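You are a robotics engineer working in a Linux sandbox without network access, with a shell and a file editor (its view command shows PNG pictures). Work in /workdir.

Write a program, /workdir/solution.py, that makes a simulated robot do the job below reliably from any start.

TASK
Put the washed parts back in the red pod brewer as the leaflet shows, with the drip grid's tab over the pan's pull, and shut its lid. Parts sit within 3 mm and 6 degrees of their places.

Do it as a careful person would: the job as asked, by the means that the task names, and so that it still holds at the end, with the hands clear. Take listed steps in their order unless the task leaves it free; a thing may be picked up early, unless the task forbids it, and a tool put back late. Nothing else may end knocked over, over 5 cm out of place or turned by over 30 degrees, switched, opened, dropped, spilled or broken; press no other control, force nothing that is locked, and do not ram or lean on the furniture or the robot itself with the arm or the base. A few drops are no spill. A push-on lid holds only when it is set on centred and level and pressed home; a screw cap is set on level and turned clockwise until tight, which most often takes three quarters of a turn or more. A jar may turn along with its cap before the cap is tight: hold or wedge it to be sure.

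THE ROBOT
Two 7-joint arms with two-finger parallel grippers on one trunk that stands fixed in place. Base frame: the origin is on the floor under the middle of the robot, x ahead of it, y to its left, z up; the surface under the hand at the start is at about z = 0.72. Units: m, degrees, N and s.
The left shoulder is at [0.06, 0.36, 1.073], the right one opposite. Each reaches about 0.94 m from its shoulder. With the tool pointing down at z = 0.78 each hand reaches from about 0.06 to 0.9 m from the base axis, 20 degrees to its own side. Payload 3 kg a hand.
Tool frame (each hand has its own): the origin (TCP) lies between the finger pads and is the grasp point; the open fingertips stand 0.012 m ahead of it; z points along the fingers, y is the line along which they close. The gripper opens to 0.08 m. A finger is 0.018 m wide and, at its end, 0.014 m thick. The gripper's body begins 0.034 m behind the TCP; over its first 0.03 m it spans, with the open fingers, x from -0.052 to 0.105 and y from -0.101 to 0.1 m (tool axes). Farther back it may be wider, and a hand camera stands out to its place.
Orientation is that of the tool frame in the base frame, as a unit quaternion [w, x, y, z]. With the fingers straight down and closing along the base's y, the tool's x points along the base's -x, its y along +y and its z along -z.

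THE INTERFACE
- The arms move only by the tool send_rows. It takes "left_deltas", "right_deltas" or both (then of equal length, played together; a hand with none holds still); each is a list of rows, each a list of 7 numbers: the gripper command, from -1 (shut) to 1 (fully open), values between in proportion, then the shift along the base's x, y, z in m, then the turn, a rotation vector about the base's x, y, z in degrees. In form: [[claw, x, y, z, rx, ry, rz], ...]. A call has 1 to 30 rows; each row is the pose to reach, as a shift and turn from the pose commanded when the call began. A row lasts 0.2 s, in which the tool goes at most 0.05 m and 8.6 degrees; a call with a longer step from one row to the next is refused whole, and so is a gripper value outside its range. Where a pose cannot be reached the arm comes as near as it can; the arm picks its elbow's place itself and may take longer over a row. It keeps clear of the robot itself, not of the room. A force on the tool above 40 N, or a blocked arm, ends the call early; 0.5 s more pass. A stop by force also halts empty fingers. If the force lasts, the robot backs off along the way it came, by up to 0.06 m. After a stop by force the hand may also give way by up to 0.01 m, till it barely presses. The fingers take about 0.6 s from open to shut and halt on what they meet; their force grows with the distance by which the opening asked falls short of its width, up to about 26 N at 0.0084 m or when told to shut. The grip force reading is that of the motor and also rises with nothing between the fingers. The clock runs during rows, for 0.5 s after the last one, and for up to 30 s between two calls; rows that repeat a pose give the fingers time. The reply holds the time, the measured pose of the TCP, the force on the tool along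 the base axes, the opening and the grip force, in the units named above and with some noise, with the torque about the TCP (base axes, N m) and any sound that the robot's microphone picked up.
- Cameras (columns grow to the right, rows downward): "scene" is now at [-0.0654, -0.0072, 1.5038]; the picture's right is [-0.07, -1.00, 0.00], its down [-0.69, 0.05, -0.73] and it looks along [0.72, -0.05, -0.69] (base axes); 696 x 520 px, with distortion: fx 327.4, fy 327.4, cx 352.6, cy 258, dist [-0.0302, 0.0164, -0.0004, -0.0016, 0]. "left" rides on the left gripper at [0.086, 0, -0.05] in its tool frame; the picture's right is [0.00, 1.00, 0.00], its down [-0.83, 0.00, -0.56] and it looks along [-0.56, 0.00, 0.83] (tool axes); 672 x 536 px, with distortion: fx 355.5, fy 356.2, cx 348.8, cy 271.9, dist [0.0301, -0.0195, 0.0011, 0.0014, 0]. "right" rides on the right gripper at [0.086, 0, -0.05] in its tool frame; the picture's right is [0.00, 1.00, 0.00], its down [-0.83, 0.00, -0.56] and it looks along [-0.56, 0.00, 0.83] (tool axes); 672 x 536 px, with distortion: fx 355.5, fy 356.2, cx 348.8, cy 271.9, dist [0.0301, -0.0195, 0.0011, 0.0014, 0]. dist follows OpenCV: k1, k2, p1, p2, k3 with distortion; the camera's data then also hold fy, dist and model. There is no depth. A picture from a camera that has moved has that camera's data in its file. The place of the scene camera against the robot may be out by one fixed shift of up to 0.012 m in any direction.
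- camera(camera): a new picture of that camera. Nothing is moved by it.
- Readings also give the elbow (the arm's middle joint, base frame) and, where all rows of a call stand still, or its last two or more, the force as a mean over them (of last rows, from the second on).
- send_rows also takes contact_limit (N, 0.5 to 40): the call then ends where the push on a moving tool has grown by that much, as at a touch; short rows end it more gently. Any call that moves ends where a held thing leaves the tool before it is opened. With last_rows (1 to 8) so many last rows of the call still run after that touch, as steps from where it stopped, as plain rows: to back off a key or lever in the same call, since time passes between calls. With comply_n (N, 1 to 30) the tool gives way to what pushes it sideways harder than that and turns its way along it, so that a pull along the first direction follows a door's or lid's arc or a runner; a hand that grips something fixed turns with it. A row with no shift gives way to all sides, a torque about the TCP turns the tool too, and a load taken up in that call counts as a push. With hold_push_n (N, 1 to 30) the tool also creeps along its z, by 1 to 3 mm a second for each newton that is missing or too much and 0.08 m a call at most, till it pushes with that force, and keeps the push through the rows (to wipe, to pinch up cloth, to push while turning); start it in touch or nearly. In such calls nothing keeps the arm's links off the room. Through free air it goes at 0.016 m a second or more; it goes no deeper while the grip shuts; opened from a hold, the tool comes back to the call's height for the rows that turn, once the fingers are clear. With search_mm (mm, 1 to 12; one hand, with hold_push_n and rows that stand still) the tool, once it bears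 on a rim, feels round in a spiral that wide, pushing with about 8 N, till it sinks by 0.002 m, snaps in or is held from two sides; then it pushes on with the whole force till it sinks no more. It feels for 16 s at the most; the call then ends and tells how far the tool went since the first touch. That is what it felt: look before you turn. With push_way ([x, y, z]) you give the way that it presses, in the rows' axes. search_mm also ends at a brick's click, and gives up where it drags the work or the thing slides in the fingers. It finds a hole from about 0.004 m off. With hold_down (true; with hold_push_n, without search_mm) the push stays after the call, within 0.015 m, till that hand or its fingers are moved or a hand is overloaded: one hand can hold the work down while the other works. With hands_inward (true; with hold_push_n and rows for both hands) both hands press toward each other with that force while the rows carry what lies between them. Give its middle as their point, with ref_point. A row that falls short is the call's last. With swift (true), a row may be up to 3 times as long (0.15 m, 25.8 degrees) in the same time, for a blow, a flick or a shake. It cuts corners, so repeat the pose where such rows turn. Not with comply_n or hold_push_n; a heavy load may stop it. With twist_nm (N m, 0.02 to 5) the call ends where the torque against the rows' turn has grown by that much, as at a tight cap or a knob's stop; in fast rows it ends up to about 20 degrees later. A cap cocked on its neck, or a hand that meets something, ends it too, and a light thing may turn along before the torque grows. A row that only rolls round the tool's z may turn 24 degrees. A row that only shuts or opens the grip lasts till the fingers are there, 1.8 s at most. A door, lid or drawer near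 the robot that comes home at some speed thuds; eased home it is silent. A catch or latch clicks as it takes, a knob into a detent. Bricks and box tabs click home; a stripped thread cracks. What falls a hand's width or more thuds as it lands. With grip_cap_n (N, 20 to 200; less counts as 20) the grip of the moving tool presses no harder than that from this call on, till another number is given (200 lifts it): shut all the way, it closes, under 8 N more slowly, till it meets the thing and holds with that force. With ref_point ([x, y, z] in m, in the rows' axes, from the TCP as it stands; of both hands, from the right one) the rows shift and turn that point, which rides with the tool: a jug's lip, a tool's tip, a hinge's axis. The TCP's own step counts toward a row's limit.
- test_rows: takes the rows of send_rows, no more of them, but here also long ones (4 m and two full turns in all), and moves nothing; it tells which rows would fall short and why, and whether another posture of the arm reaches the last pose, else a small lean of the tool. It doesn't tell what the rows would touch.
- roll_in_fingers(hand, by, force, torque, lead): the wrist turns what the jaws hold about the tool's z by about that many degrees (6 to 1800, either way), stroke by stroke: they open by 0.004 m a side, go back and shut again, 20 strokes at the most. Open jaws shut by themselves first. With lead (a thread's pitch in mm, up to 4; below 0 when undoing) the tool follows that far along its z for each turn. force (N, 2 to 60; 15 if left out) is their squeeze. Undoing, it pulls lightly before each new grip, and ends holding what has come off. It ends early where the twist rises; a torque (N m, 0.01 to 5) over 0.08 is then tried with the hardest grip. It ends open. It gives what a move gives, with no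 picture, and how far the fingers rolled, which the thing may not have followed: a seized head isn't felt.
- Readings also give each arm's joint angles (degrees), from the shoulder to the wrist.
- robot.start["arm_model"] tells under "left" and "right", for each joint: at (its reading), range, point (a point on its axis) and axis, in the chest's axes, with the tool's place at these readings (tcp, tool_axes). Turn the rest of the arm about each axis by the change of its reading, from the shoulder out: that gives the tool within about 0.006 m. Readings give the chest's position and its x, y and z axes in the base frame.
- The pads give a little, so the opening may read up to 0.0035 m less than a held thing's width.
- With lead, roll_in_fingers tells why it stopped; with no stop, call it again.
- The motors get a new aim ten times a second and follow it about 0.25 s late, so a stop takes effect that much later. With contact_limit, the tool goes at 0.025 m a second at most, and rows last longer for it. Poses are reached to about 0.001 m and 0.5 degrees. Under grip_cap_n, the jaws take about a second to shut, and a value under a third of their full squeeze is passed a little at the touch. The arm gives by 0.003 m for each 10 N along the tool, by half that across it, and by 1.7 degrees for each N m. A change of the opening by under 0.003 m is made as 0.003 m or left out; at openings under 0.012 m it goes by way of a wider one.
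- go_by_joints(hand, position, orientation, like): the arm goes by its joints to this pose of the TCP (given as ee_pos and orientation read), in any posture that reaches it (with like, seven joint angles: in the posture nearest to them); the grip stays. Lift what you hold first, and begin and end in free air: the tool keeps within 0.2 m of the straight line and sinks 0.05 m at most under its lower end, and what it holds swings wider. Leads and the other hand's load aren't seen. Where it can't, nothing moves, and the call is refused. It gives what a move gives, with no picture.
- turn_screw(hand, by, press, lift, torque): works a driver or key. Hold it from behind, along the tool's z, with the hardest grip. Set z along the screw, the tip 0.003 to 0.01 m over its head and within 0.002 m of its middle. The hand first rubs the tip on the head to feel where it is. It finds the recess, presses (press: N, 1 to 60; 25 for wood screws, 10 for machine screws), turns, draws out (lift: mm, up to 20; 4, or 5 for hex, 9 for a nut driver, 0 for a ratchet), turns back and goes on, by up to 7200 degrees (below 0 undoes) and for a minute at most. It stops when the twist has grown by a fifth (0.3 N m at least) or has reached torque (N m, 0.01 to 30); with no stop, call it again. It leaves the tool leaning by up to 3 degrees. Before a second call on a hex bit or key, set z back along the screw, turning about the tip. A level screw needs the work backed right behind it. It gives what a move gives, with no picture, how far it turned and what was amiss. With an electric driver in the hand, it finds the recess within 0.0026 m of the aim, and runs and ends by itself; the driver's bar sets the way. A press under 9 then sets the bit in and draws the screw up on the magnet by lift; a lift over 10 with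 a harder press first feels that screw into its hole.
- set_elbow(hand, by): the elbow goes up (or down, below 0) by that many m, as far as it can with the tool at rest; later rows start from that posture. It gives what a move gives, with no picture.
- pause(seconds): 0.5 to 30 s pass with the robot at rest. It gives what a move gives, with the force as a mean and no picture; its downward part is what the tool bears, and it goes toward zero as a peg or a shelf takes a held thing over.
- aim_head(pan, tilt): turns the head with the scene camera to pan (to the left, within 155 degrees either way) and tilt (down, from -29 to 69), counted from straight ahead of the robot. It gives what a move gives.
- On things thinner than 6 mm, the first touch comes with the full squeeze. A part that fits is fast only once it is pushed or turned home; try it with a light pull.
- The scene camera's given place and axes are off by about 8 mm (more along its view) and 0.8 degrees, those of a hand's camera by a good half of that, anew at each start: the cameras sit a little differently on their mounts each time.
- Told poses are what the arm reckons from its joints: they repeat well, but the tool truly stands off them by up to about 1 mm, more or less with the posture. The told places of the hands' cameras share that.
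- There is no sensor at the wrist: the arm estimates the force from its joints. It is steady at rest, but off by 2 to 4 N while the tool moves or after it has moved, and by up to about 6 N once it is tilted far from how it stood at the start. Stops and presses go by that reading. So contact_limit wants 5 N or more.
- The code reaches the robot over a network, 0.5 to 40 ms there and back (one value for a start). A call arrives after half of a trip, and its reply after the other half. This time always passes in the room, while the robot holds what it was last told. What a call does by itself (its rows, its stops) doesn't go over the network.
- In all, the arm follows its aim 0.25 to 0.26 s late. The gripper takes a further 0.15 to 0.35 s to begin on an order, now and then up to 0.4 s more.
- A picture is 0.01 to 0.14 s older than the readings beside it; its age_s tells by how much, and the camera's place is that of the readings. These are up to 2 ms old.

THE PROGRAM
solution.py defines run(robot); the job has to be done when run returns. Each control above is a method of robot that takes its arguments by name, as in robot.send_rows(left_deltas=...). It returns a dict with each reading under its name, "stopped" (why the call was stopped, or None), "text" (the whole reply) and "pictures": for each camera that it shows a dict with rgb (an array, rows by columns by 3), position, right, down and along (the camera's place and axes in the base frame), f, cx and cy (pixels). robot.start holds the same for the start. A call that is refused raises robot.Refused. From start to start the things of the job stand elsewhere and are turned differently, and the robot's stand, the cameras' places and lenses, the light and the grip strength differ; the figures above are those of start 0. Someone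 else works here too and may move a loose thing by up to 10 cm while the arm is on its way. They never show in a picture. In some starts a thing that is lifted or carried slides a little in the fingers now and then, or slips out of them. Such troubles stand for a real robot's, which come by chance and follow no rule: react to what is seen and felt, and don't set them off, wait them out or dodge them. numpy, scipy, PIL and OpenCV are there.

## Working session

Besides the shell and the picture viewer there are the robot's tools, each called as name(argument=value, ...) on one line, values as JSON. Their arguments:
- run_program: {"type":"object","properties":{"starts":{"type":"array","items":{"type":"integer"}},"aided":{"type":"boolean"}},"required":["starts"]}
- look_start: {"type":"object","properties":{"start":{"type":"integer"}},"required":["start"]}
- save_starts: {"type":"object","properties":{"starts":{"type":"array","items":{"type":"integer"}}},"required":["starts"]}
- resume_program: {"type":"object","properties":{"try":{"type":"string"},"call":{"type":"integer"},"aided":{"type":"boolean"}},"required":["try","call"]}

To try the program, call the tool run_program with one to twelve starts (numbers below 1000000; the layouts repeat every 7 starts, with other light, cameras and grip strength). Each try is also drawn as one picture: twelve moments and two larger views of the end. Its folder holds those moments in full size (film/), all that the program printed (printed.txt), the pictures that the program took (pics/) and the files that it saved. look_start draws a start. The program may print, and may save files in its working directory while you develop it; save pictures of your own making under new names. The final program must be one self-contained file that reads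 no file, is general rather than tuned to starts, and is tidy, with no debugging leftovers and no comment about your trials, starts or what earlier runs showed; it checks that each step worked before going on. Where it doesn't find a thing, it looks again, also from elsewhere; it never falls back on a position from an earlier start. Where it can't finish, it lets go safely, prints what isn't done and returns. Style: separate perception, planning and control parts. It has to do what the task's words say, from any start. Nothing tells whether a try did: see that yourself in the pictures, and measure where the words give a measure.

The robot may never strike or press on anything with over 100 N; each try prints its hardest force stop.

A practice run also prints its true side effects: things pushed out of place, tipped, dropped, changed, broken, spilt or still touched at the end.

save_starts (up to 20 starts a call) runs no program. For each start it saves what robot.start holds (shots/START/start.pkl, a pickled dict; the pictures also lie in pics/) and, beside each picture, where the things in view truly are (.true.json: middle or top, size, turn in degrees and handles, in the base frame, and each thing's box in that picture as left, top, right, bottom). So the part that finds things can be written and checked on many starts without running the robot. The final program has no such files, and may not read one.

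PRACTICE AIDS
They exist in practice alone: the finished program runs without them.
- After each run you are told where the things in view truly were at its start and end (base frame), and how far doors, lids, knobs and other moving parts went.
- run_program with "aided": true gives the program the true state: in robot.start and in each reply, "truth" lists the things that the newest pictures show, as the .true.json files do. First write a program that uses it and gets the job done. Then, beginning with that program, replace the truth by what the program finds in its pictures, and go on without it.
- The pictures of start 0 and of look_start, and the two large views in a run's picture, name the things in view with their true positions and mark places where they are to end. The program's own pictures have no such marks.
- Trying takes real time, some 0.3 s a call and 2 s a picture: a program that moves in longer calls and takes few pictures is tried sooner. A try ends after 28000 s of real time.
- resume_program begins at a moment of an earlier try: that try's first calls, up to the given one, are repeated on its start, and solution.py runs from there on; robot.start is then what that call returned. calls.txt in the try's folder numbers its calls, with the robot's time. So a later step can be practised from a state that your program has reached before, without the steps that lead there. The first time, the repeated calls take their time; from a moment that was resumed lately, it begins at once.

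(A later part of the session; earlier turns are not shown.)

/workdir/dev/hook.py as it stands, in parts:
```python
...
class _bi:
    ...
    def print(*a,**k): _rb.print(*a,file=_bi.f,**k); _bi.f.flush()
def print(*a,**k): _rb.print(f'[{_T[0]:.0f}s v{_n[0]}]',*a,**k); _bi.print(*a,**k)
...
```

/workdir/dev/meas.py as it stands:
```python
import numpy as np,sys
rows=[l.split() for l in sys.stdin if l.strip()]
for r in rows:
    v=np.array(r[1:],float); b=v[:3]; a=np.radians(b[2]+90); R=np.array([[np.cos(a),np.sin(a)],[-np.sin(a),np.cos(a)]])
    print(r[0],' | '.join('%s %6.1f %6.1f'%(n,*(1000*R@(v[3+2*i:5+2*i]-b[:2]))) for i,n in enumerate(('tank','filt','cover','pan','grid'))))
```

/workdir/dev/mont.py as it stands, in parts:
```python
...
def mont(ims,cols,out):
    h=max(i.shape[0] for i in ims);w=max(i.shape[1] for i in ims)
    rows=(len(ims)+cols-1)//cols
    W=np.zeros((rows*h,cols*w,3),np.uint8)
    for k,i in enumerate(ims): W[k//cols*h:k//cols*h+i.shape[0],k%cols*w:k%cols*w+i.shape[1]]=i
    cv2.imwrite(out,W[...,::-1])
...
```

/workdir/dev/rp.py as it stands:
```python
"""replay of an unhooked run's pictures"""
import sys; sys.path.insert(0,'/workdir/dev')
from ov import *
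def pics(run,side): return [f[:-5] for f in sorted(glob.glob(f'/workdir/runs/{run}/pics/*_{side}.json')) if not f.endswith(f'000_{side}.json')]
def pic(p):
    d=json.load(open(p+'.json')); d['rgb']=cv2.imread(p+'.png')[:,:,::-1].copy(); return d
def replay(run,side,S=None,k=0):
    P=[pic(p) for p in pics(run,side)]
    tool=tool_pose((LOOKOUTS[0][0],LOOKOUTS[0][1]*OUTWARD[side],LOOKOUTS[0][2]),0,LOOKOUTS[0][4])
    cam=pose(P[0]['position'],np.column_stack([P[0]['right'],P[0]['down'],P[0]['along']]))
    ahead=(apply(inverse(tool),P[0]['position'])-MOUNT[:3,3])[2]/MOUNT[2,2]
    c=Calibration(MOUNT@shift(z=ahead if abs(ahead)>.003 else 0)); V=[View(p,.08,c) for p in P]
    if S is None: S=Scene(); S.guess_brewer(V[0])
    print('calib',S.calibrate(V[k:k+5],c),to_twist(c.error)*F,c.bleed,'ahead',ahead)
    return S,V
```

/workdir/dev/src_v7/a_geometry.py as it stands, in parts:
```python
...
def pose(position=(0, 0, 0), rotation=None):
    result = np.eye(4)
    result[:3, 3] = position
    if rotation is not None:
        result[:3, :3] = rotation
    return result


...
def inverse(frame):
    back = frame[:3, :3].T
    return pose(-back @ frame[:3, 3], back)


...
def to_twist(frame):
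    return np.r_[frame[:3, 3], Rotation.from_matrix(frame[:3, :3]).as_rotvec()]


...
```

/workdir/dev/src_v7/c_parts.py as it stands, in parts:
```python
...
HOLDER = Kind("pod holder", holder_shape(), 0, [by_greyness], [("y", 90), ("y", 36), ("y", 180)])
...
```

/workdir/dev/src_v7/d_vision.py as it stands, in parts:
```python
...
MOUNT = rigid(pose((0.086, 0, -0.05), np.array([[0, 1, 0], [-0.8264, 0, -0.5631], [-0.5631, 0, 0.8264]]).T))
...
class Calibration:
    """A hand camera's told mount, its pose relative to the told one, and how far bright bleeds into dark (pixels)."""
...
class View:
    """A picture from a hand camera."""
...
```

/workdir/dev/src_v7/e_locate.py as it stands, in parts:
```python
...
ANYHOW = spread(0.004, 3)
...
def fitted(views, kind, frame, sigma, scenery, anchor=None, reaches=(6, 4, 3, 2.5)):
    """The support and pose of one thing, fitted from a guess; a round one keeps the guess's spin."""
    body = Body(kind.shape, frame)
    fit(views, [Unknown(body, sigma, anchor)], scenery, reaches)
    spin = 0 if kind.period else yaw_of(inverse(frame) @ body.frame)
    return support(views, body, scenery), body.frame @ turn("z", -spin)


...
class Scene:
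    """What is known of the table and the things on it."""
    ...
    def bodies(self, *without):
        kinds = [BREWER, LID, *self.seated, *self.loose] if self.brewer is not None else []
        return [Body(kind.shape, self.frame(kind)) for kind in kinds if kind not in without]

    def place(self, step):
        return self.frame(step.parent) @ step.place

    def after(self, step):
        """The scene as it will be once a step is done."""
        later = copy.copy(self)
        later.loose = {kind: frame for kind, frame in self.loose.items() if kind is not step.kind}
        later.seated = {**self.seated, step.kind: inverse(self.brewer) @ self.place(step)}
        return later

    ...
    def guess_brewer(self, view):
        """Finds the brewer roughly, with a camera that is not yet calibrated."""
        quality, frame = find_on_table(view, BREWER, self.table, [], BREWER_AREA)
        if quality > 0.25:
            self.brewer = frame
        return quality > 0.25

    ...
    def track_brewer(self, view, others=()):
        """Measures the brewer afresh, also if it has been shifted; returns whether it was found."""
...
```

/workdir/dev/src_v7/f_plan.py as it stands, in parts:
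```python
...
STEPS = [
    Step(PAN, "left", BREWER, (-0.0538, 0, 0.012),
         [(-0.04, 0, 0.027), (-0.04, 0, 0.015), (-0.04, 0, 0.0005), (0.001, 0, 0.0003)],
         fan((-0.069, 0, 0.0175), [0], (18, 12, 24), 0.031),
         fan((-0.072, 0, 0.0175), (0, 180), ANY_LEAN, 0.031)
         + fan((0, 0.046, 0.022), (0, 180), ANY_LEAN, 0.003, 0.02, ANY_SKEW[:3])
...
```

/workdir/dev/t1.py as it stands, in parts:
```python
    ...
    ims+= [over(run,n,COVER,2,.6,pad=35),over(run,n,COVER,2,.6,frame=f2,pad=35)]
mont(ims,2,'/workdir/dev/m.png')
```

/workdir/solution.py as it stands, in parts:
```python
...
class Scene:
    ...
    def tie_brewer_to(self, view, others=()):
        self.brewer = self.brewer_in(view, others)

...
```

run_program(starts=[4001,4002,4003,4004,4005,4006,4007,4008,4009,4010,4011,4012])

```text
start 4001: the program ran to its end; ended at 498 s after 241 calls; force stops 0; side effects: none; picture: runs/047_start4001/film.png
truly, at the start (base frame, m): red pod brewer middle [0.714, -0.038, 0.833], turned -78.0 degrees; pod holder middle [0.733, 0.121, 0.752], turned -91.0 degrees; slim water tank middle [0.835, -0.437, 0.8], turned -80.0 degrees; water filter middle [0.717, -0.214, 0.793], turned -69.0 degrees; tank cover middle [0.915, -0.229, 0.733], turned -3.0 degrees; black drip pan middle [0.679, 0.223, 0.733], turned -91.0 degrees; drip grid middle [0.84, 0.257, 0.73], turned -65.0 degrees; red pod brewer lid middle [0.736, 0.004, 0.992], turned to 105.0 degrees (shut 0.0, open 105.0)
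truly, at the end (base frame, m): red pod brewer middle [0.711, -0.037, 0.833], turned -78.0 degrees; slim water tank middle [0.763, -0.085, 0.812], turned -78.0 degrees; water filter middle [0.763, -0.084, 0.809], turned -14.0 degrees; tank cover middle [0.762, -0.085, 0.898], turned -78.0 degrees; black drip pan middle [0.639, -0.014, 0.745], turned -78.0 degrees; drip grid middle [0.652, -0.011, 0.762], turned -78.0 degrees; red pod brewer lid middle [0.668, -0.009, 0.939], turned to -0.0 degrees (shut 0.0, open 105.0)
truly, parts that move: red pod brewer lid turns from 0 (shut) to 105 (open) degrees: 105 at the start, -0 to 105 on the way, -0 at the end
Setback: the drip grid has been moved.
All parts are in place and the lid is shut.

start 4002: the program ran to its end; ended at 478 s after 230 calls; force stops 0; side effects: none; picture: runs/047_start4002/film.png
truly, at the start (base frame, m): red pod brewer middle [0.704, -0.041, 0.833], turned -74.0 degrees; pod holder middle [0.632, 0.13, 0.752], turned -78.0 degrees; slim water tank middle [0.868, -0.406, 0.8], turned -82.0 degrees; water filter middle [0.666, -0.281, 0.793], turned -121.0 degrees; tank cover middle [0.775, -0.283, 0.733], turned -26.0 degrees; black drip pan middle [0.648, 0.262, 0.733], turned -104.0 degrees; drip grid middle [0.83, 0.17, 0.73], turned -73.0 degrees; red pod brewer lid middle [0.723, 0.002, 0.992], turned to 105.0 degrees (shut 0.0, open 105.0)
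truly, at the end (base frame, m): red pod brewer middle [0.701, -0.041, 0.833], turned -74.0 degrees; slim water tank middle [0.756, -0.086, 0.812], turned -74.0 degrees; water filter middle [0.756, -0.086, 0.809], turned -60.0 degrees; tank cover middle [0.756, -0.086, 0.898], turned 106.0 degrees; black drip pan middle [0.627, -0.025, 0.745], turned -74.0 degrees; drip grid middle [0.64, -0.021, 0.762], turned -74.0 degrees; red pod brewer lid middle [0.655, -0.017, 0.939], turned to -0.0 degrees (shut 0.0, open 105.0)
truly, parts that move: red pod brewer lid turns from 0 (shut) to 105 (open) degrees: 105 at the start, 0 to 105 on the way, -0 at the end
All parts are in place and the lid is shut.

start 4003: the program ran to its end; ended at 444 s after 209 calls; force stops 0; side effects: none; picture: runs/047_start4003/film.png
truly, at the start (base frame, m): red pod brewer middle [0.684, -0.066, 0.833], turned -71.0 degrees; pod holder middle [0.701, 0.114, 0.752], turned -90.0 degrees; slim water tank middle [0.728, -0.404, 0.8], turned -83.0 degrees; water filter middle [0.724, -0.275, 0.793], turned -65.0 degrees; tank cover middle [0.843, -0.29, 0.733], turned -10.0 degrees; black drip pan middle [0.632, 0.22, 0.733], turned -85.0 degrees; drip grid middle [0.826, 0.32, 0.73], turned -94.0 degrees; red pod brewer lid middle [0.701, -0.022, 0.992], turned to 105.0 degrees (shut 0.0, open 105.0)
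truly, at the end (base frame, m): red pod brewer middle [0.681, -0.067, 0.833], turned -70.0 degrees; slim water tank middle [0.738, -0.108, 0.812], turned -71.0 degrees; water filter middle [0.739, -0.109, 0.809], turned -1.0 degrees; tank cover middle [0.738, -0.109, 0.898], turned 110.0 degrees; black drip pan middle [0.607, -0.056, 0.745], turned -70.0 degrees; drip grid middle [0.62, -0.052, 0.762], turned -70.0 degrees; red pod brewer lid middle [0.635, -0.045, 0.939], turned to -0.0 degrees (shut 0.0, open 105.0)
truly, parts that move: red pod brewer lid turns from 0 (shut) to 105 (open) degrees: 105 at the start, -0 to 105 on the way, -0 at the end
All parts are in place and the lid is shut.

start 4004: the program ran to its end; ended at 453 s after 221 calls; force stops 0; side effects: none; picture: runs/047_start4004/film.png
truly, at the start (base frame, m): red pod brewer middle [0.713, -0.042, 0.833], turned -75.0 degrees; pod holder middle [0.706, 0.12, 0.752], turned -86.0 degrees; slim water tank middle [0.731, -0.411, 0.8], turned -80.0 degrees; water filter middle [0.627, -0.216, 0.793], turned -94.0 degrees; tank cover middle [0.784, -0.245, 0.733], turned 18.0 degrees; black drip pan middle [0.634, 0.218, 0.733], turned -91.0 degrees; drip grid middle [0.854, 0.172, 0.73], turned -89.0 degrees; red pod brewer lid middle [0.733, 0.0, 0.992], turned to 105.0 degrees (shut 0.0, open 105.0)
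truly, at the end (base frame, m): red pod brewer middle [0.71, -0.042, 0.833], turned -75.0 degrees; slim water tank middle [0.764, -0.088, 0.812], turned -75.0 degrees; water filter middle [0.765, -0.088, 0.809], turned -33.0 degrees; tank cover middle [0.764, -0.088, 0.898], turned 105.0 degrees; black drip pan middle [0.637, -0.024, 0.745], turned -75.0 degrees; drip grid middle [0.65, -0.021, 0.762], turned -75.0 degrees; pod brewer leaflet middle [1.025, 0.346, 0.853], turned -90.0 degrees; red pod brewer lid middle [0.666, -0.017, 0.939], turned to -0.0 degrees (shut 0.0, open 105.0)
truly, parts that move: red pod brewer lid turns from 0 (shut) to 105 (open) degrees: 105 at the start, -0 to 105 on the way, -0 at the end
All parts are in place and the lid is shut.

start 4005: the program ran to its end; ended at 668 s after 316 calls; force stops 0; side effects: none; picture: runs/047_start4005/film.png
truly, at the start (base frame, m): red pod brewer middle [0.728, -0.026, 0.833], turned -96.0 degrees; pod holder middle [0.601, 0.131, 0.752], turned -106.0 degrees; slim water tank middle [0.862, -0.385, 0.8], turned -93.0 degrees; water filter middle [0.625, -0.242, 0.793], turned -53.0 degrees; tank cover middle [0.739, -0.252, 0.733], turned 19.0 degrees; black drip pan middle [0.672, 0.265, 0.733], turned -47.0 degrees; drip grid middle [0.841, 0.191, 0.73], turned -114.0 degrees; red pod brewer lid middle [0.762, 0.007, 0.992], turned to 105.0 degrees (shut 0.0, open 105.0)
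truly, at the end (base frame, m): red pod brewer middle [0.767, -0.081, 0.833], turned -100.0 degrees; slim water tank middle [0.797, -0.145, 0.812], turned -100.0 degrees; water filter middle [0.797, -0.146, 0.809], turned -19.0 degrees; tank cover middle [0.797, -0.145, 0.898], turned 80.0 degrees; black drip pan middle [0.708, -0.035, 0.745], turned -100.0 degrees; drip grid middle [0.721, -0.037, 0.762], turned -100.0 degrees; red pod brewer lid middle [0.737, -0.04, 0.939], turned to 0.0 degrees (shut 0.0, open 105.0)
truly, parts that move: red pod brewer lid turns from 0 (shut) to 105 (open) degrees: 105 at the start, -0 to 105 on the way, 0 at the end
Setback: the pictures of the brewer do not agree.
Setback: the drip pan slipped out of the fingers.
Setback: the drip pan slipped out of the fingers.
Setback: the drip grid slipped out of the fingers.
Setback: the pod holder slipped out of the fingers.
Setback: the pod holder slipped out of the fingers.
All parts are in place and the lid is shut.

start 4006: the program ran to its end; ended at 490 s after 256 calls; force stops 0; side effects: none; picture: runs/047_start4006/film.png
truly, at the start (base frame, m): red pod brewer middle [0.679, -0.072, 0.833], turned -102.0 degrees; pod holder middle [0.588, 0.085, 0.752], turned -95.0 degrees; slim water tank middle [0.896, -0.402, 0.8], turned -109.0 degrees; water filter middle [0.643, -0.306, 0.793], turned -77.0 degrees; tank cover middle [0.759, -0.269, 0.733], turned 14.0 degrees; black drip pan middle [0.739, 0.191, 0.733], turned -99.0 degrees; drip grid middle [0.833, 0.331, 0.73], turned -62.0 degrees; red pod brewer lid middle [0.716, -0.043, 0.992], turned to 105.0 degrees (shut 0.0, open 105.0)
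truly, at the end (base frame, m): red pod brewer middle [0.675, -0.07, 0.833], turned -101.0 degrees; slim water tank middle [0.703, -0.135, 0.812], turned -102.0 degrees; water filter middle [0.703, -0.135, 0.809], turned -39.0 degrees; tank cover middle [0.702, -0.135, 0.898], turned -102.0 degrees; black drip pan middle [0.617, -0.021, 0.745], turned -101.0 degrees; drip grid middle [0.63, -0.024, 0.762], turned -101.0 degrees; red pod brewer lid middle [0.646, -0.028, 0.939], turned to -0.0 degrees (shut 0.0, open 105.0)
truly, parts that move: red pod brewer lid turns from 0 (shut) to 105 (open) degrees: 105 at the start, 0 to 105 on the way, -0 at the end
Setback: the water filter slipped out of the fingers.
All parts are in place and the lid is shut.

start 4007: the program ran to its end; ended at 450 s after 223 calls; force stops 0; side effects: none; picture: runs/047_start4007/film.png
truly, at the start (base frame, m): red pod brewer middle [0.695, -0.084, 0.833], turned -98.0 degrees; pod holder middle [0.621, 0.108, 0.752], turned -101.0 degrees; slim water tank middle [0.725, -0.427, 0.8], turned -71.0 degrees; water filter middle [0.663, -0.326, 0.793], turned -111.0 degrees; tank cover middle [0.839, -0.3, 0.733], turned 5.0 degrees; black drip pan middle [0.764, 0.122, 0.733], turned -104.0 degrees; drip grid middle [0.894, 0.28, 0.73], turned -85.0 degrees; red pod brewer lid middle [0.73, -0.053, 0.992], turned to 105.0 degrees (shut 0.0, open 105.0)
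truly, at the end (base frame, m): red pod brewer middle [0.689, -0.082, 0.833], turned -98.0 degrees; slim water tank middle [0.721, -0.145, 0.812], turned -98.0 degrees; water filter middle [0.722, -0.146, 0.809], turned -73.0 degrees; tank cover middle [0.722, -0.146, 0.898], turned -98.0 degrees; black drip pan middle [0.628, -0.037, 0.745], turned -98.0 degrees; drip grid middle [0.641, -0.039, 0.762], turned -98.0 degrees; red pod brewer lid middle [0.657, -0.042, 0.939], turned to -0.0 degrees (shut 0.0, open 105.0)
truly, parts that move: red pod brewer lid turns from 0 (shut) to 105 (open) degrees: 105 at the start, -0 to 105 on the way, -0 at the end
All parts are in place and the lid is shut.

start 4008: the program ran to its end; ended at 456 s after 225 calls; force stops 0; side effects: none; picture: runs/047_start4008/film.png
truly, at the start (base frame, m): red pod brewer middle [0.714, -0.038, 0.833], turned -78.0 degrees; pod holder middle [0.733, 0.121, 0.752], turned -91.0 degrees; slim water tank middle [0.835, -0.437, 0.8], turned -80.0 degrees; water filter middle [0.717, -0.214, 0.793], turned -69.0 degrees; tank cover middle [0.915, -0.229, 0.733], turned -3.0 degrees; black drip pan middle [0.679, 0.223, 0.733], turned -91.0 degrees; drip grid middle [0.84, 0.257, 0.73], turned -65.0 degrees; red pod brewer lid middle [0.736, 0.004, 0.992], turned to 105.0 degrees (shut 0.0, open 105.0)
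truly, at the end (base frame, m): red pod brewer middle [0.711, -0.038, 0.833], turned -78.0 degrees; slim water tank middle [0.763, -0.086, 0.812], turned -78.0 degrees; water filter middle [0.763, -0.086, 0.809], turned -13.0 degrees; tank cover middle [0.764, -0.086, 0.898], turned -78.0 degrees; black drip pan middle [0.639, -0.018, 0.745], turned -78.0 degrees; drip grid middle [0.652, -0.016, 0.762], turned -78.0 degrees; red pod brewer lid middle [0.668, -0.01, 0.939], turned to -0.0 degrees (shut 0.0, open 105.0)
truly, parts that move: red pod brewer lid turns from 0 (shut) to 105 (open) degrees: 105 at the start, -0 to 105 on the way, -0 at the end
All parts are in place and the lid is shut.

start 4009: the program ran to its end; ended at 478 s after 233 calls; force stops 0; side effects: none; picture: runs/047_start4009/film.png
truly, at the start (base frame, m): red pod brewer middle [0.704, -0.041, 0.833], turned -74.0 degrees; pod holder middle [0.632, 0.13, 0.752], turned -78.0 degrees; slim water tank middle [0.868, -0.406, 0.8], turned -82.0 degrees; water filter middle [0.666, -0.281, 0.793], turned -121.0 degrees; tank cover middle [0.775, -0.283, 0.733], turned -26.0 degrees; black drip pan middle [0.648, 0.262, 0.733], turned -104.0 degrees; drip grid middle [0.83, 0.17, 0.73], turned -73.0 degrees; red pod brewer lid middle [0.723, 0.002, 0.992], turned to 105.0 degrees (shut 0.0, open 105.0)
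truly, at the end (base frame, m): red pod brewer middle [0.701, -0.041, 0.833], turned -74.0 degrees; slim water tank middle [0.756, -0.085, 0.812], turned -74.0 degrees; water filter middle [0.757, -0.086, 0.809], turned -61.0 degrees; tank cover middle [0.756, -0.085, 0.898], turned 106.0 degrees; black drip pan middle [0.627, -0.025, 0.745], turned -74.0 degrees; drip grid middle [0.64, -0.021, 0.762], turned -74.0 degrees; red pod brewer lid middle [0.656, -0.016, 0.939], turned to 0.0 degrees (shut 0.0, open 105.0)
truly, parts that move: red pod brewer lid turns from 0 (shut) to 105 (open) degrees: 105 at the start, -0 to 105 on the way, 0 at the end
All parts are in place and the lid is shut.

start 4010: the program ran to its end; ended at 561 s after 263 calls; force stops 0; side effects: none; picture: runs/047_start4010/film.png
truly, at the start (base frame, m): red pod brewer middle [0.684, -0.066, 0.833], turned -71.0 degrees; pod holder middle [0.701, 0.114, 0.752], turned -90.0 degrees; slim water tank middle [0.728, -0.404, 0.8], turned -83.0 degrees; water filter middle [0.724, -0.275, 0.793], turned -65.0 degrees; tank cover middle [0.843, -0.29, 0.733], turned -10.0 degrees; black drip pan middle [0.632, 0.22, 0.733], turned -85.0 degrees; drip grid middle [0.826, 0.32, 0.73], turned -94.0 degrees; red pod brewer lid middle [0.701, -0.022, 0.992], turned to 105.0 degrees (shut 0.0, open 105.0)
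truly, at the end (base frame, m): red pod brewer middle [0.682, -0.066, 0.833], turned -70.0 degrees; slim water tank middle [0.74, -0.107, 0.812], turned -70.0 degrees; water filter middle [0.74, -0.107, 0.809], turned -1.0 degrees; tank cover middle [0.74, -0.106, 0.898], turned 110.0 degrees; black drip pan middle [0.607, -0.054, 0.745], turned -70.0 degrees; drip grid middle [0.62, -0.049, 0.762], turned -70.0 degrees; red pod brewer lid middle [0.635, -0.045, 0.939], turned to -0.0 degrees (shut 0.0, open 105.0)
truly, parts that move: red pod brewer lid turns from 0 (shut) to 105 (open) degrees: 105 at the start, -0 to 105 on the way, -0 at the end
Setback: the pod holder slipped out of the fingers.
All parts are in place and the lid is shut.

start 4011: the program ran to its end; ended at 529 s after 247 calls; force stops 0; side effects: none; picture: runs/047_start4011/film.png
truly, at the start (base frame, m): red pod brewer middle [0.713, -0.042, 0.833], turned -75.0 degrees; pod holder middle [0.706, 0.12, 0.752], turned -86.0 degrees; slim water tank middle [0.731, -0.411, 0.8], turned -80.0 degrees; water filter middle [0.627, -0.216, 0.793], turned -94.0 degrees; tank cover middle [0.784, -0.245, 0.733], turned 18.0 degrees; black drip pan middle [0.634, 0.218, 0.733], turned -91.0 degrees; drip grid middle [0.854, 0.172, 0.73], turned -89.0 degrees; red pod brewer lid middle [0.733, 0.0, 0.992], turned to 105.0 degrees (shut 0.0, open 105.0)
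truly, at the end (base frame, m): red pod brewer middle [0.71, -0.043, 0.833], turned -75.0 degrees; slim water tank middle [0.764, -0.088, 0.812], turned -75.0 degrees; water filter middle [0.764, -0.088, 0.809], turned -33.0 degrees; tank cover middle [0.765, -0.088, 0.898], turned 106.0 degrees; black drip pan middle [0.637, -0.026, 0.745], turned -75.0 degrees; drip grid middle [0.65, -0.022, 0.762], turned -75.0 degrees; pod brewer leaflet middle [1.025, 0.346, 0.853], turned -90.0 degrees; red pod brewer lid middle [0.665, -0.017, 0.939], turned to 0.0 degrees (shut 0.0, open 105.0)
truly, parts that move: red pod brewer lid turns from 0 (shut) to 105 (open) degrees: 105 at the start, 0 to 105 on the way, 0 at the end
Setback: the fingers missed the tank cover.
Setback: the tank cover has been moved.
All parts are in place and the lid is shut.

start 4012: the program ran to its end; ended at 435 s after 231 calls; force stops 0; side effects: none; picture: runs/047_start4012/film.png
truly, at the start (base frame, m): red pod brewer middle [0.728, -0.026, 0.833], turned -96.0 degrees; pod holder middle [0.601, 0.131, 0.752], turned -106.0 degrees; slim water tank middle [0.862, -0.385, 0.8], turned -93.0 degrees; water filter middle [0.625, -0.242, 0.793], turned -53.0 degrees; tank cover middle [0.739, -0.252, 0.733], turned 19.0 degrees; black drip pan middle [0.672, 0.265, 0.733], turned -47.0 degrees; drip grid middle [0.841, 0.191, 0.73], turned -114.0 degrees; red pod brewer lid middle [0.762, 0.007, 0.992], turned to 105.0 degrees (shut 0.0, open 105.0)
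truly, at the end (base frame, m): red pod brewer middle [0.727, -0.025, 0.833], turned -96.0 degrees; slim water tank middle [0.761, -0.087, 0.812], turned -96.0 degrees; water filter middle [0.761, -0.088, 0.809], turned -15.0 degrees; tank cover middle [0.761, -0.088, 0.898], turned 84.0 degrees; black drip pan middle [0.664, 0.018, 0.745], turned -96.0 degrees; drip grid middle [0.677, 0.017, 0.762], turned -96.0 degrees; red pod brewer lid middle [0.694, 0.015, 0.939], turned to -0.0 degrees (shut 0.0, open 105.0)
truly, parts that move: red pod brewer lid turns from 0 (shut) to 105 (open) degrees: 105 at the start, -0 to 105 on the way, -0 at the end
All parts are in place and the lid is shut.
```

```bash
cd /workdir && python3 dev/meas.py <<'E'
4001 .711 -.037 -78 .763 -.085 .763 -.084 .762 -.085 .639 -.014 .652 -.011
4002 .701 -.041 -74 .756 -.086 .756 -.086 .756 -.086 .627 -.025 .640 -.021
4003 .681 -.067 -70 .738 -.108 .739 -.109 .738 -.109 .607 -.056 .620 -.052
4004 .710 -.042 -75 .764 -.088 .765 -.088 .764 -.088 .637 -.024 .650 -.021
4005 .767 -.081 -100 .797 -.145 .797 -.146 .797 -.145 .708 -.035 .721 -.037
4006 .675 -.070 -101 .703 -.135 .703 -.135 .702 -.135 .617 -.021 .630 -.024
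4007 .689 -.082 -98 .721 -.145 .722 -.146 .722 -.146 .628 -.037 .641 -.039
4008 .711 -.038 -78 .763 -.086 .763 -.086 .764 -.086 .639 -.018 .652 -.016
4009 .701 -.041 -74 .756 -.085 .757 -.086 .756 -.085 .627 -.025 .640 -.021
4010 .682 -.066 -70 .740 -.107 .740 -.107 .740 -.106 .607 -.054 .620 -.049
4011 .710 -.043 -75 .764 -.088 .764 -.088 .765 -.088 .637 -.026 .650 -.022
4012 .727 -.025 -96 .761 -.087 .761 -.088 .761 -.088 .664 .018 .677 .017
E
echo "places: tank/filt/cover 40.0 -57.6 | pan -66.3 36.0 | grid -53.8 36.0"
cd dev && cat > t4.py <<'E'
from rp import *
ims=[]
for s in range(4001,4013):
    run=f'047_start{s}'; P=pics(run,'left')
    for p in P[-2:]:
        im=pic(p)['rgb'][::-1,::-1][90:450,130:530]; im=np.ascontiguousarray(cv2.resize(im,None,fx=.6,fy=.6,interpolation=cv2.INTER_AREA))
        cv2.putText(im,str(s),(3,14),0,.5,(0,0,255),1); ims.append(im)
    d=pic(P[-2]); cam=pose(d['position'],np.column_stack([d['right'],d['down'],d['along']]))
    S,VR=replay(run,'right',k=5 if s==4005 else 0) if s!=4005 else (None,None)
    if S is None:
        S=Scene(); V0=[View(pic(p),.08,Calibration(MOUNT)) for p in P[:1]]; S.guess_brewer(V0[0])
    S,VL=replay(run,'left',S)
    v=View(d,.06,VL[0].calibration)
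    for st in STEPS: S=S.after(st)
    S.track_brewer(v); q,f=fitted([v],HOLDER,S.place(STEPS[-1]),ANYHOW,S.bodies(HOLDER))
    print(s,'HOLDER support %.2f'%q,np.round(to_twist(inverse(S.place(STEPS[-1]))@f)*F,1))
mont(ims,6,'/workdir/dev/m.png')
E
python3 t4.py 2>&1 | grep -v "^calib True"
```

```text
4001 tank   40.9  -57.8 | filt   41.1  -56.8 | cover   39.9  -57.6 | pan  -65.6   37.5 | grid  -52.3   37.7
4002 tank   40.5  -58.4 | filt   40.5  -58.4 | cover   40.5  -58.4 | pan  -66.7   35.8 | grid  -53.1   36.0
4003 tank   39.5  -58.0 | filt   40.1  -59.3 | cover   39.2  -59.0 | pan  -65.8   35.6 | grid  -52.2   35.0
4004 tank   40.3  -58.4 | filt   41.2  -58.7 | cover   40.3  -58.4 | pan  -65.9   36.3 | grid  -52.5   35.8
4005 tank   40.7  -57.8 | filt   40.8  -58.8 | cover   40.7  -57.8 | pan  -66.1   35.1 | grid  -52.9   35.3
4006 tank   39.9  -58.5 | filt   39.9  -58.5 | cover   38.9  -58.7 | pan  -66.3   37.0 | grid  -53.0   36.6
4007 tank   40.5  -57.9 | filt   41.6  -58.8 | cover   41.6  -58.8 | pan  -66.7   36.1 | grid  -53.5   35.9
4008 tank   40.9  -57.8 | filt   40.9  -57.8 | cover   41.9  -58.0 | pan  -66.3   34.5 | grid  -53.1   33.8
4009 tank   40.7  -57.5 | filt   41.4  -58.7 | cover   40.7  -57.5 | pan  -66.7   35.8 | grid  -53.1   36.0
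4010 tank   40.5  -58.4 | filt   40.5  -58.4 | cover   40.8  -57.4 | pan  -66.4   36.9 | grid  -52.4   37.2
4011 tank   40.5  -57.4 | filt   40.5  -57.4 | cover   41.5  -57.7 | pan  -66.1   35.3 | grid  -52.5   35.8
4012 tank   40.3  -58.1 | filt   40.4  -59.1 | cover   40.4  -59.1 | pan  -67.1   36.2 | grid  -54.1   36.5
places: tank/filt/cover 40.0 -57.6 | pan -66.3 36.0 | grid -53.8 36.0
4001 HOLDER support 0.95 [ 1.3 -2.2 -1.3  0.   0.2 -0. ]
4002 HOLDER support 0.98 [ 1.  -1.7 -0.8 -0.2  0.1  0. ]
4003 HOLDER support 0.96 [ 0.4 -2.8 -1.8 -0.   0.2  0. ]
4004 HOLDER support 0.98 [ 0.5 -1.5 -0.5 -0.2  0.   0. ]
4005 HOLDER support 0.96 [-0.5 -2.4 -1.3 -0.4 -0.  -0. ]
4006 HOLDER support 0.96 [ 0.9 -2.1 -1.2  0.   0.1 -0. ]
4007 HOLDER support 0.98 [ 0.7 -1.2 -0.6 -0.1  0.1  0. ]
4008 HOLDER support 0.95 [ 0.5 -2.  -1.  -0.2  0.1  0. ]
4009 HOLDER support 0.95 [ 0.4 -1.9 -1.2 -0.3  0.1  0. ]
4010 HOLDER support 0.98 [ 0.8 -1.7 -0.6 -0.3  0.3  0. ]
4011 HOLDER support 0.90 [ 0.8 -2.6 -1.9  0.2  0.3 -0. ]
4012 HOLDER support 0.97 [ 0.1 -2.6 -0.9 -0.2  0.1  0. ]
```

View /workdir/dev/m.png

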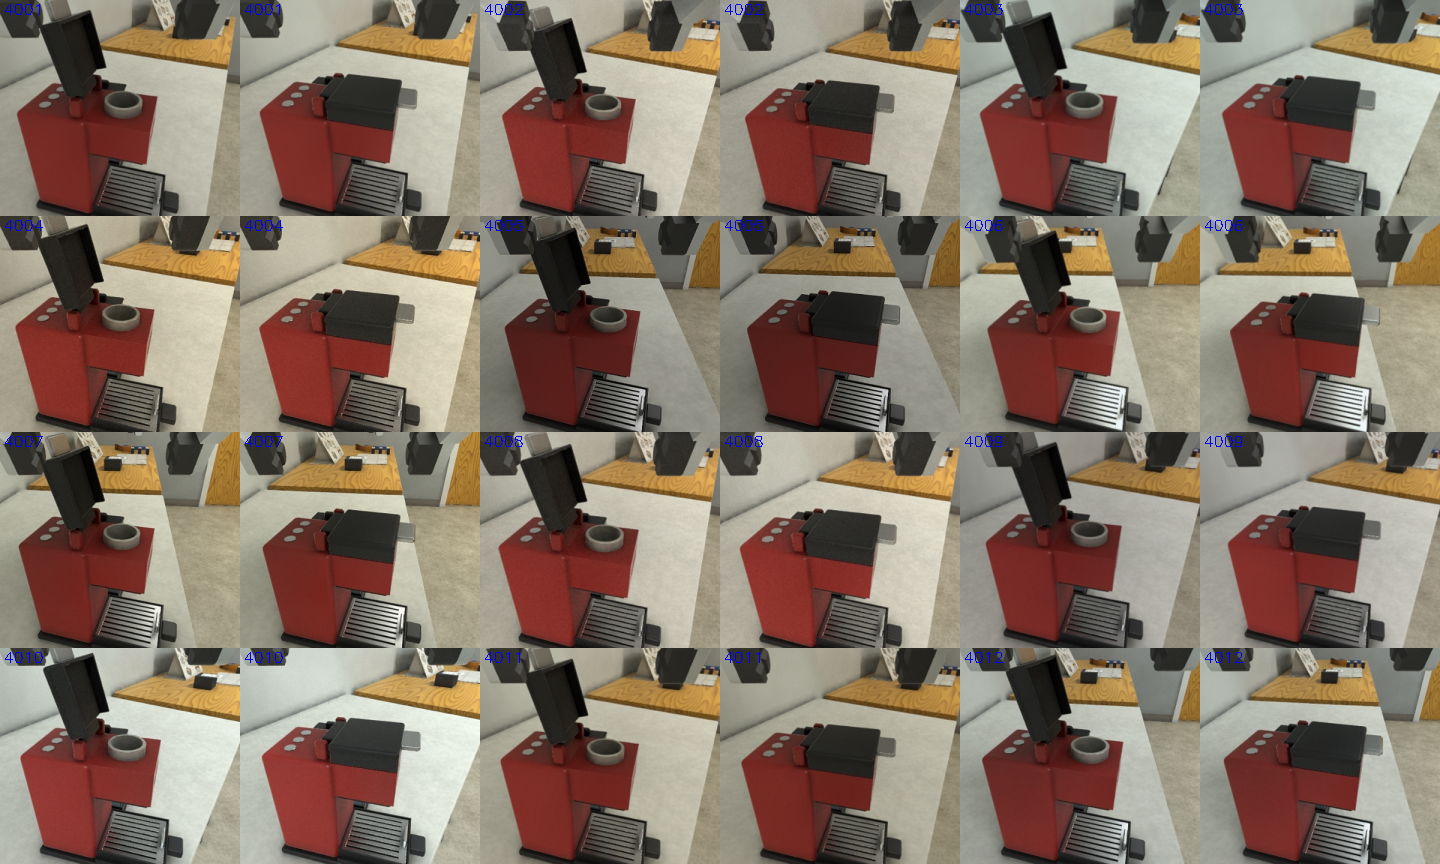

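View /workdir/runs/047_start4005/film.png

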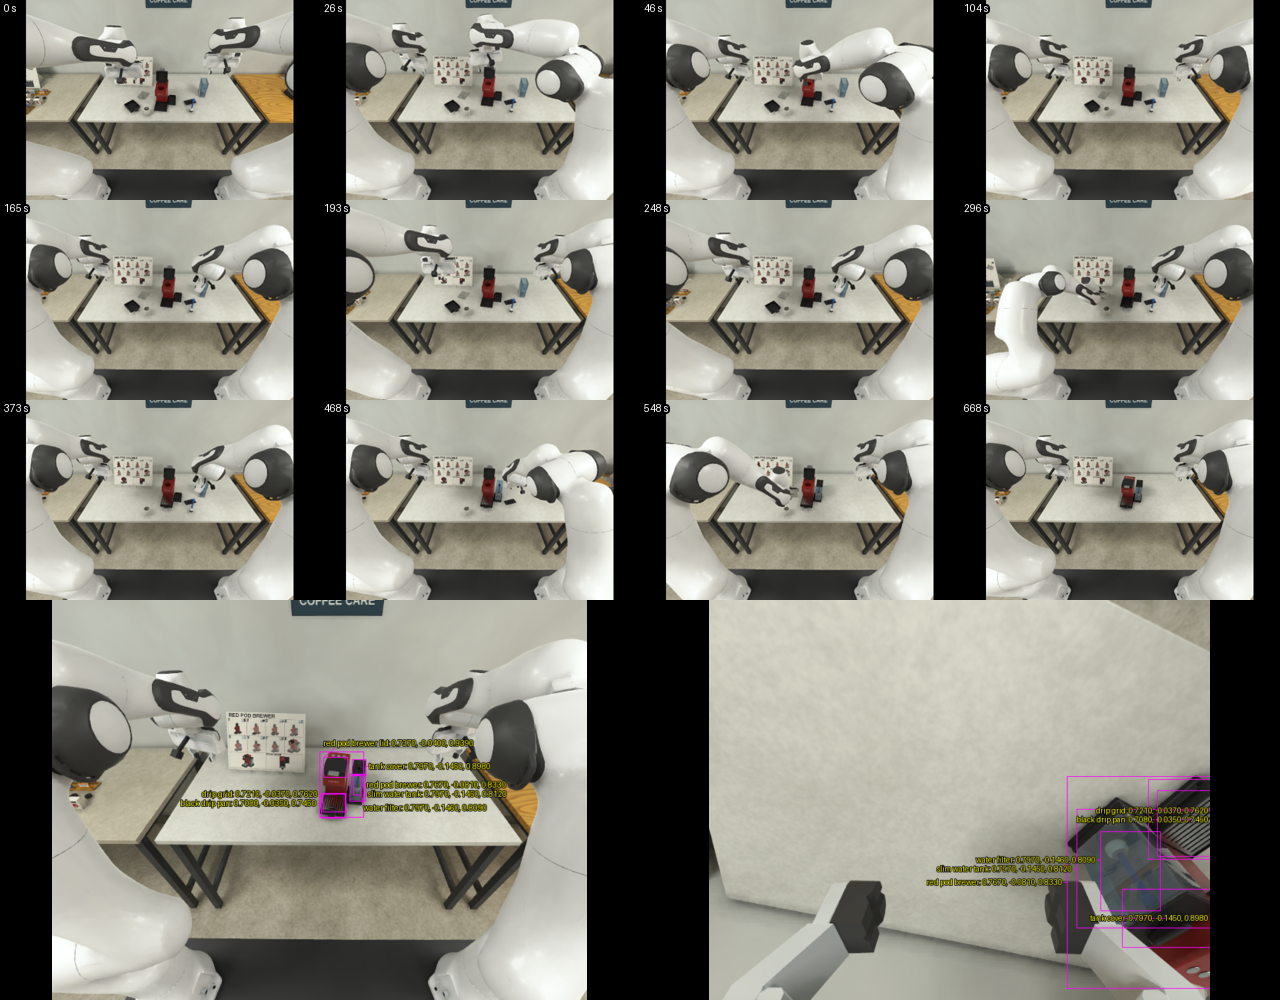

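```bash
cd /workdir/dev && cat > t5.py <<'E'
from rp import *
for s in range(4001,4013):
    run=f'047_start{s}'; P=pics(run,'left')
    S,VR=replay(run,'right') if s!=4005 else (None,None)
    if S is None:
        S=Scene(); S.guess_brewer(View(pic(P[0]),.08,Calibration(MOUNT)))
    S,VL=replay(run,'left',S)
    side,front=(View(pic(p),.06,VL[0].calibration) for p in (P[-2],P[-3]))
    for st in STEPS: S=S.after(st)
    S.track_brewer(side); S.tie_brewer_to(front); place=S.place(STEPS[-1]); out=[]
    for views in ([front],[front,side]):
        q,f=fitted(views,HOLDER,place,ANYHOW,S.bodies(HOLDER)); out.append('%.2f %s'%(q,np.round(to_twist(inverse(place)@f)*F,1)[:5]))
    print(s,'front',out[0],' both',out[1])
E
python3 t5.py 2>&1 | grep -v "^calib True"; cd ..; cmp solution.py runs/047_start4001/solution.py && echo "solution.py is the version that was tried"; cat runs/047_*/printed.txt | grep -c "slipped"; grep -l slipped runs/047_*/printed.txt
```

```text
4001 front 0.99 [ 0.6 -0.4  0.2 -0.1  0.2]  both 0.96 [ 1.6 -0.3 -0.4 -0.  -0.2]
4002 front 1.00 [ 0.1 -0.3  0.5  0.   0.2]  both 0.99 [ 1.1 -0.3 -0.1  0.  -0.2]
4003 front 1.00 [-0.7 -0.1  0.2  0.   0.4]  both 0.97 [-0.3  0.  -0.   0.2  0.2]
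4004 front 0.99 [-0.3 -0.6  0.4 -0.   0.3]  both 0.97 [ 1.1 -0.5 -0.4 -0.  -0.3]
4005 front 0.99 [-1.2 -0.1  0.2  0.  -0. ]  both 0.97 [-0.9 -0.1 -0.1 -0.  -0.1]
4006 front 1.00 [ 0.1 -0.3  0.2  0.   0.1]  both 0.98 [ 0.8 -0.2 -0.2  0.1 -0.1]
4007 front 1.00 [ 0.2 -0.3  0.3 -0.   0.1]  both 0.99 [ 0.9 -0.3 -0.1  0.  -0.2]
4008 front 0.98 [-0.3 -0.4  0.2  0.   0.2]  both 0.97 [-0.4 -0.3  0.3  0.1  0.3]
4009 front 1.00 [-0.5  0.4  0.3  0.1  0.3]  both 0.97 [0.  0.4 0.1 0.1 0.1]
4010 front 1.00 [ 0.5 -0.7  0.2 -0.   0.1]  both 0.99 [ 1.3 -0.7 -0.2 -0.  -0.2]
4011 front 1.00 [-0.2  0.2 -0.1 -0.   0.3]  both 0.88 [-0.9  0.2  0.3  0.   0.5]
4012 front 0.95 [-0.3 -1.1  0.1  0.1  0. ]  both 0.95 [ 0.3 -1.1 -0.2  0.  -0.2]
solution.py is the version that was tried
7
runs/047_start4005/printed.txt
runs/047_start4006/printed.txt
runs/047_start4010/printed.txt
```

```bash
cd /workdir && for d in runs/*_start1; do echo "$d: $(tail -n1 $d/printed.txt | cut -c1-130)"; done; ls runs | cut -c1-3 | uniq -c | tr '\n' ' '
```

```text
runs/002_start1: 
runs/005_start1: skip 0.011814112140147126
runs/006_start1: dn         t=48.2 e [ 0.2 -0.1  0.5] [-0.01 -0.29  0.11] f [-0.1 -0.2 -0.5] None []
runs/007_start1: KeyError: 'time_s'
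runs/008_start1: TROUBLE pod holder the part is gone
runs/009_start1: head pan, tilt: [2.3, 42.7]
runs/010_start1: <run_path>.Dropped: the part slipped out of the fingers
      1 002       1 003       1 004       2 005       1 006       1 007       1 008       1 009       1 010       1 011       1 012       1 013       1 014       1 015       1 016       4 017      12 018       1 020       1 021      12 022      12 023       4 024       1 025      12 026      12 027       1 028       1 029       3 031      12 032      12 033       1 039       1 040       4 041       1 042      12 043      12 044       1 045      12 046      12 047 tail: cannot open 'runs/002_start1/printed.txt' for reading: No such file or directory
```

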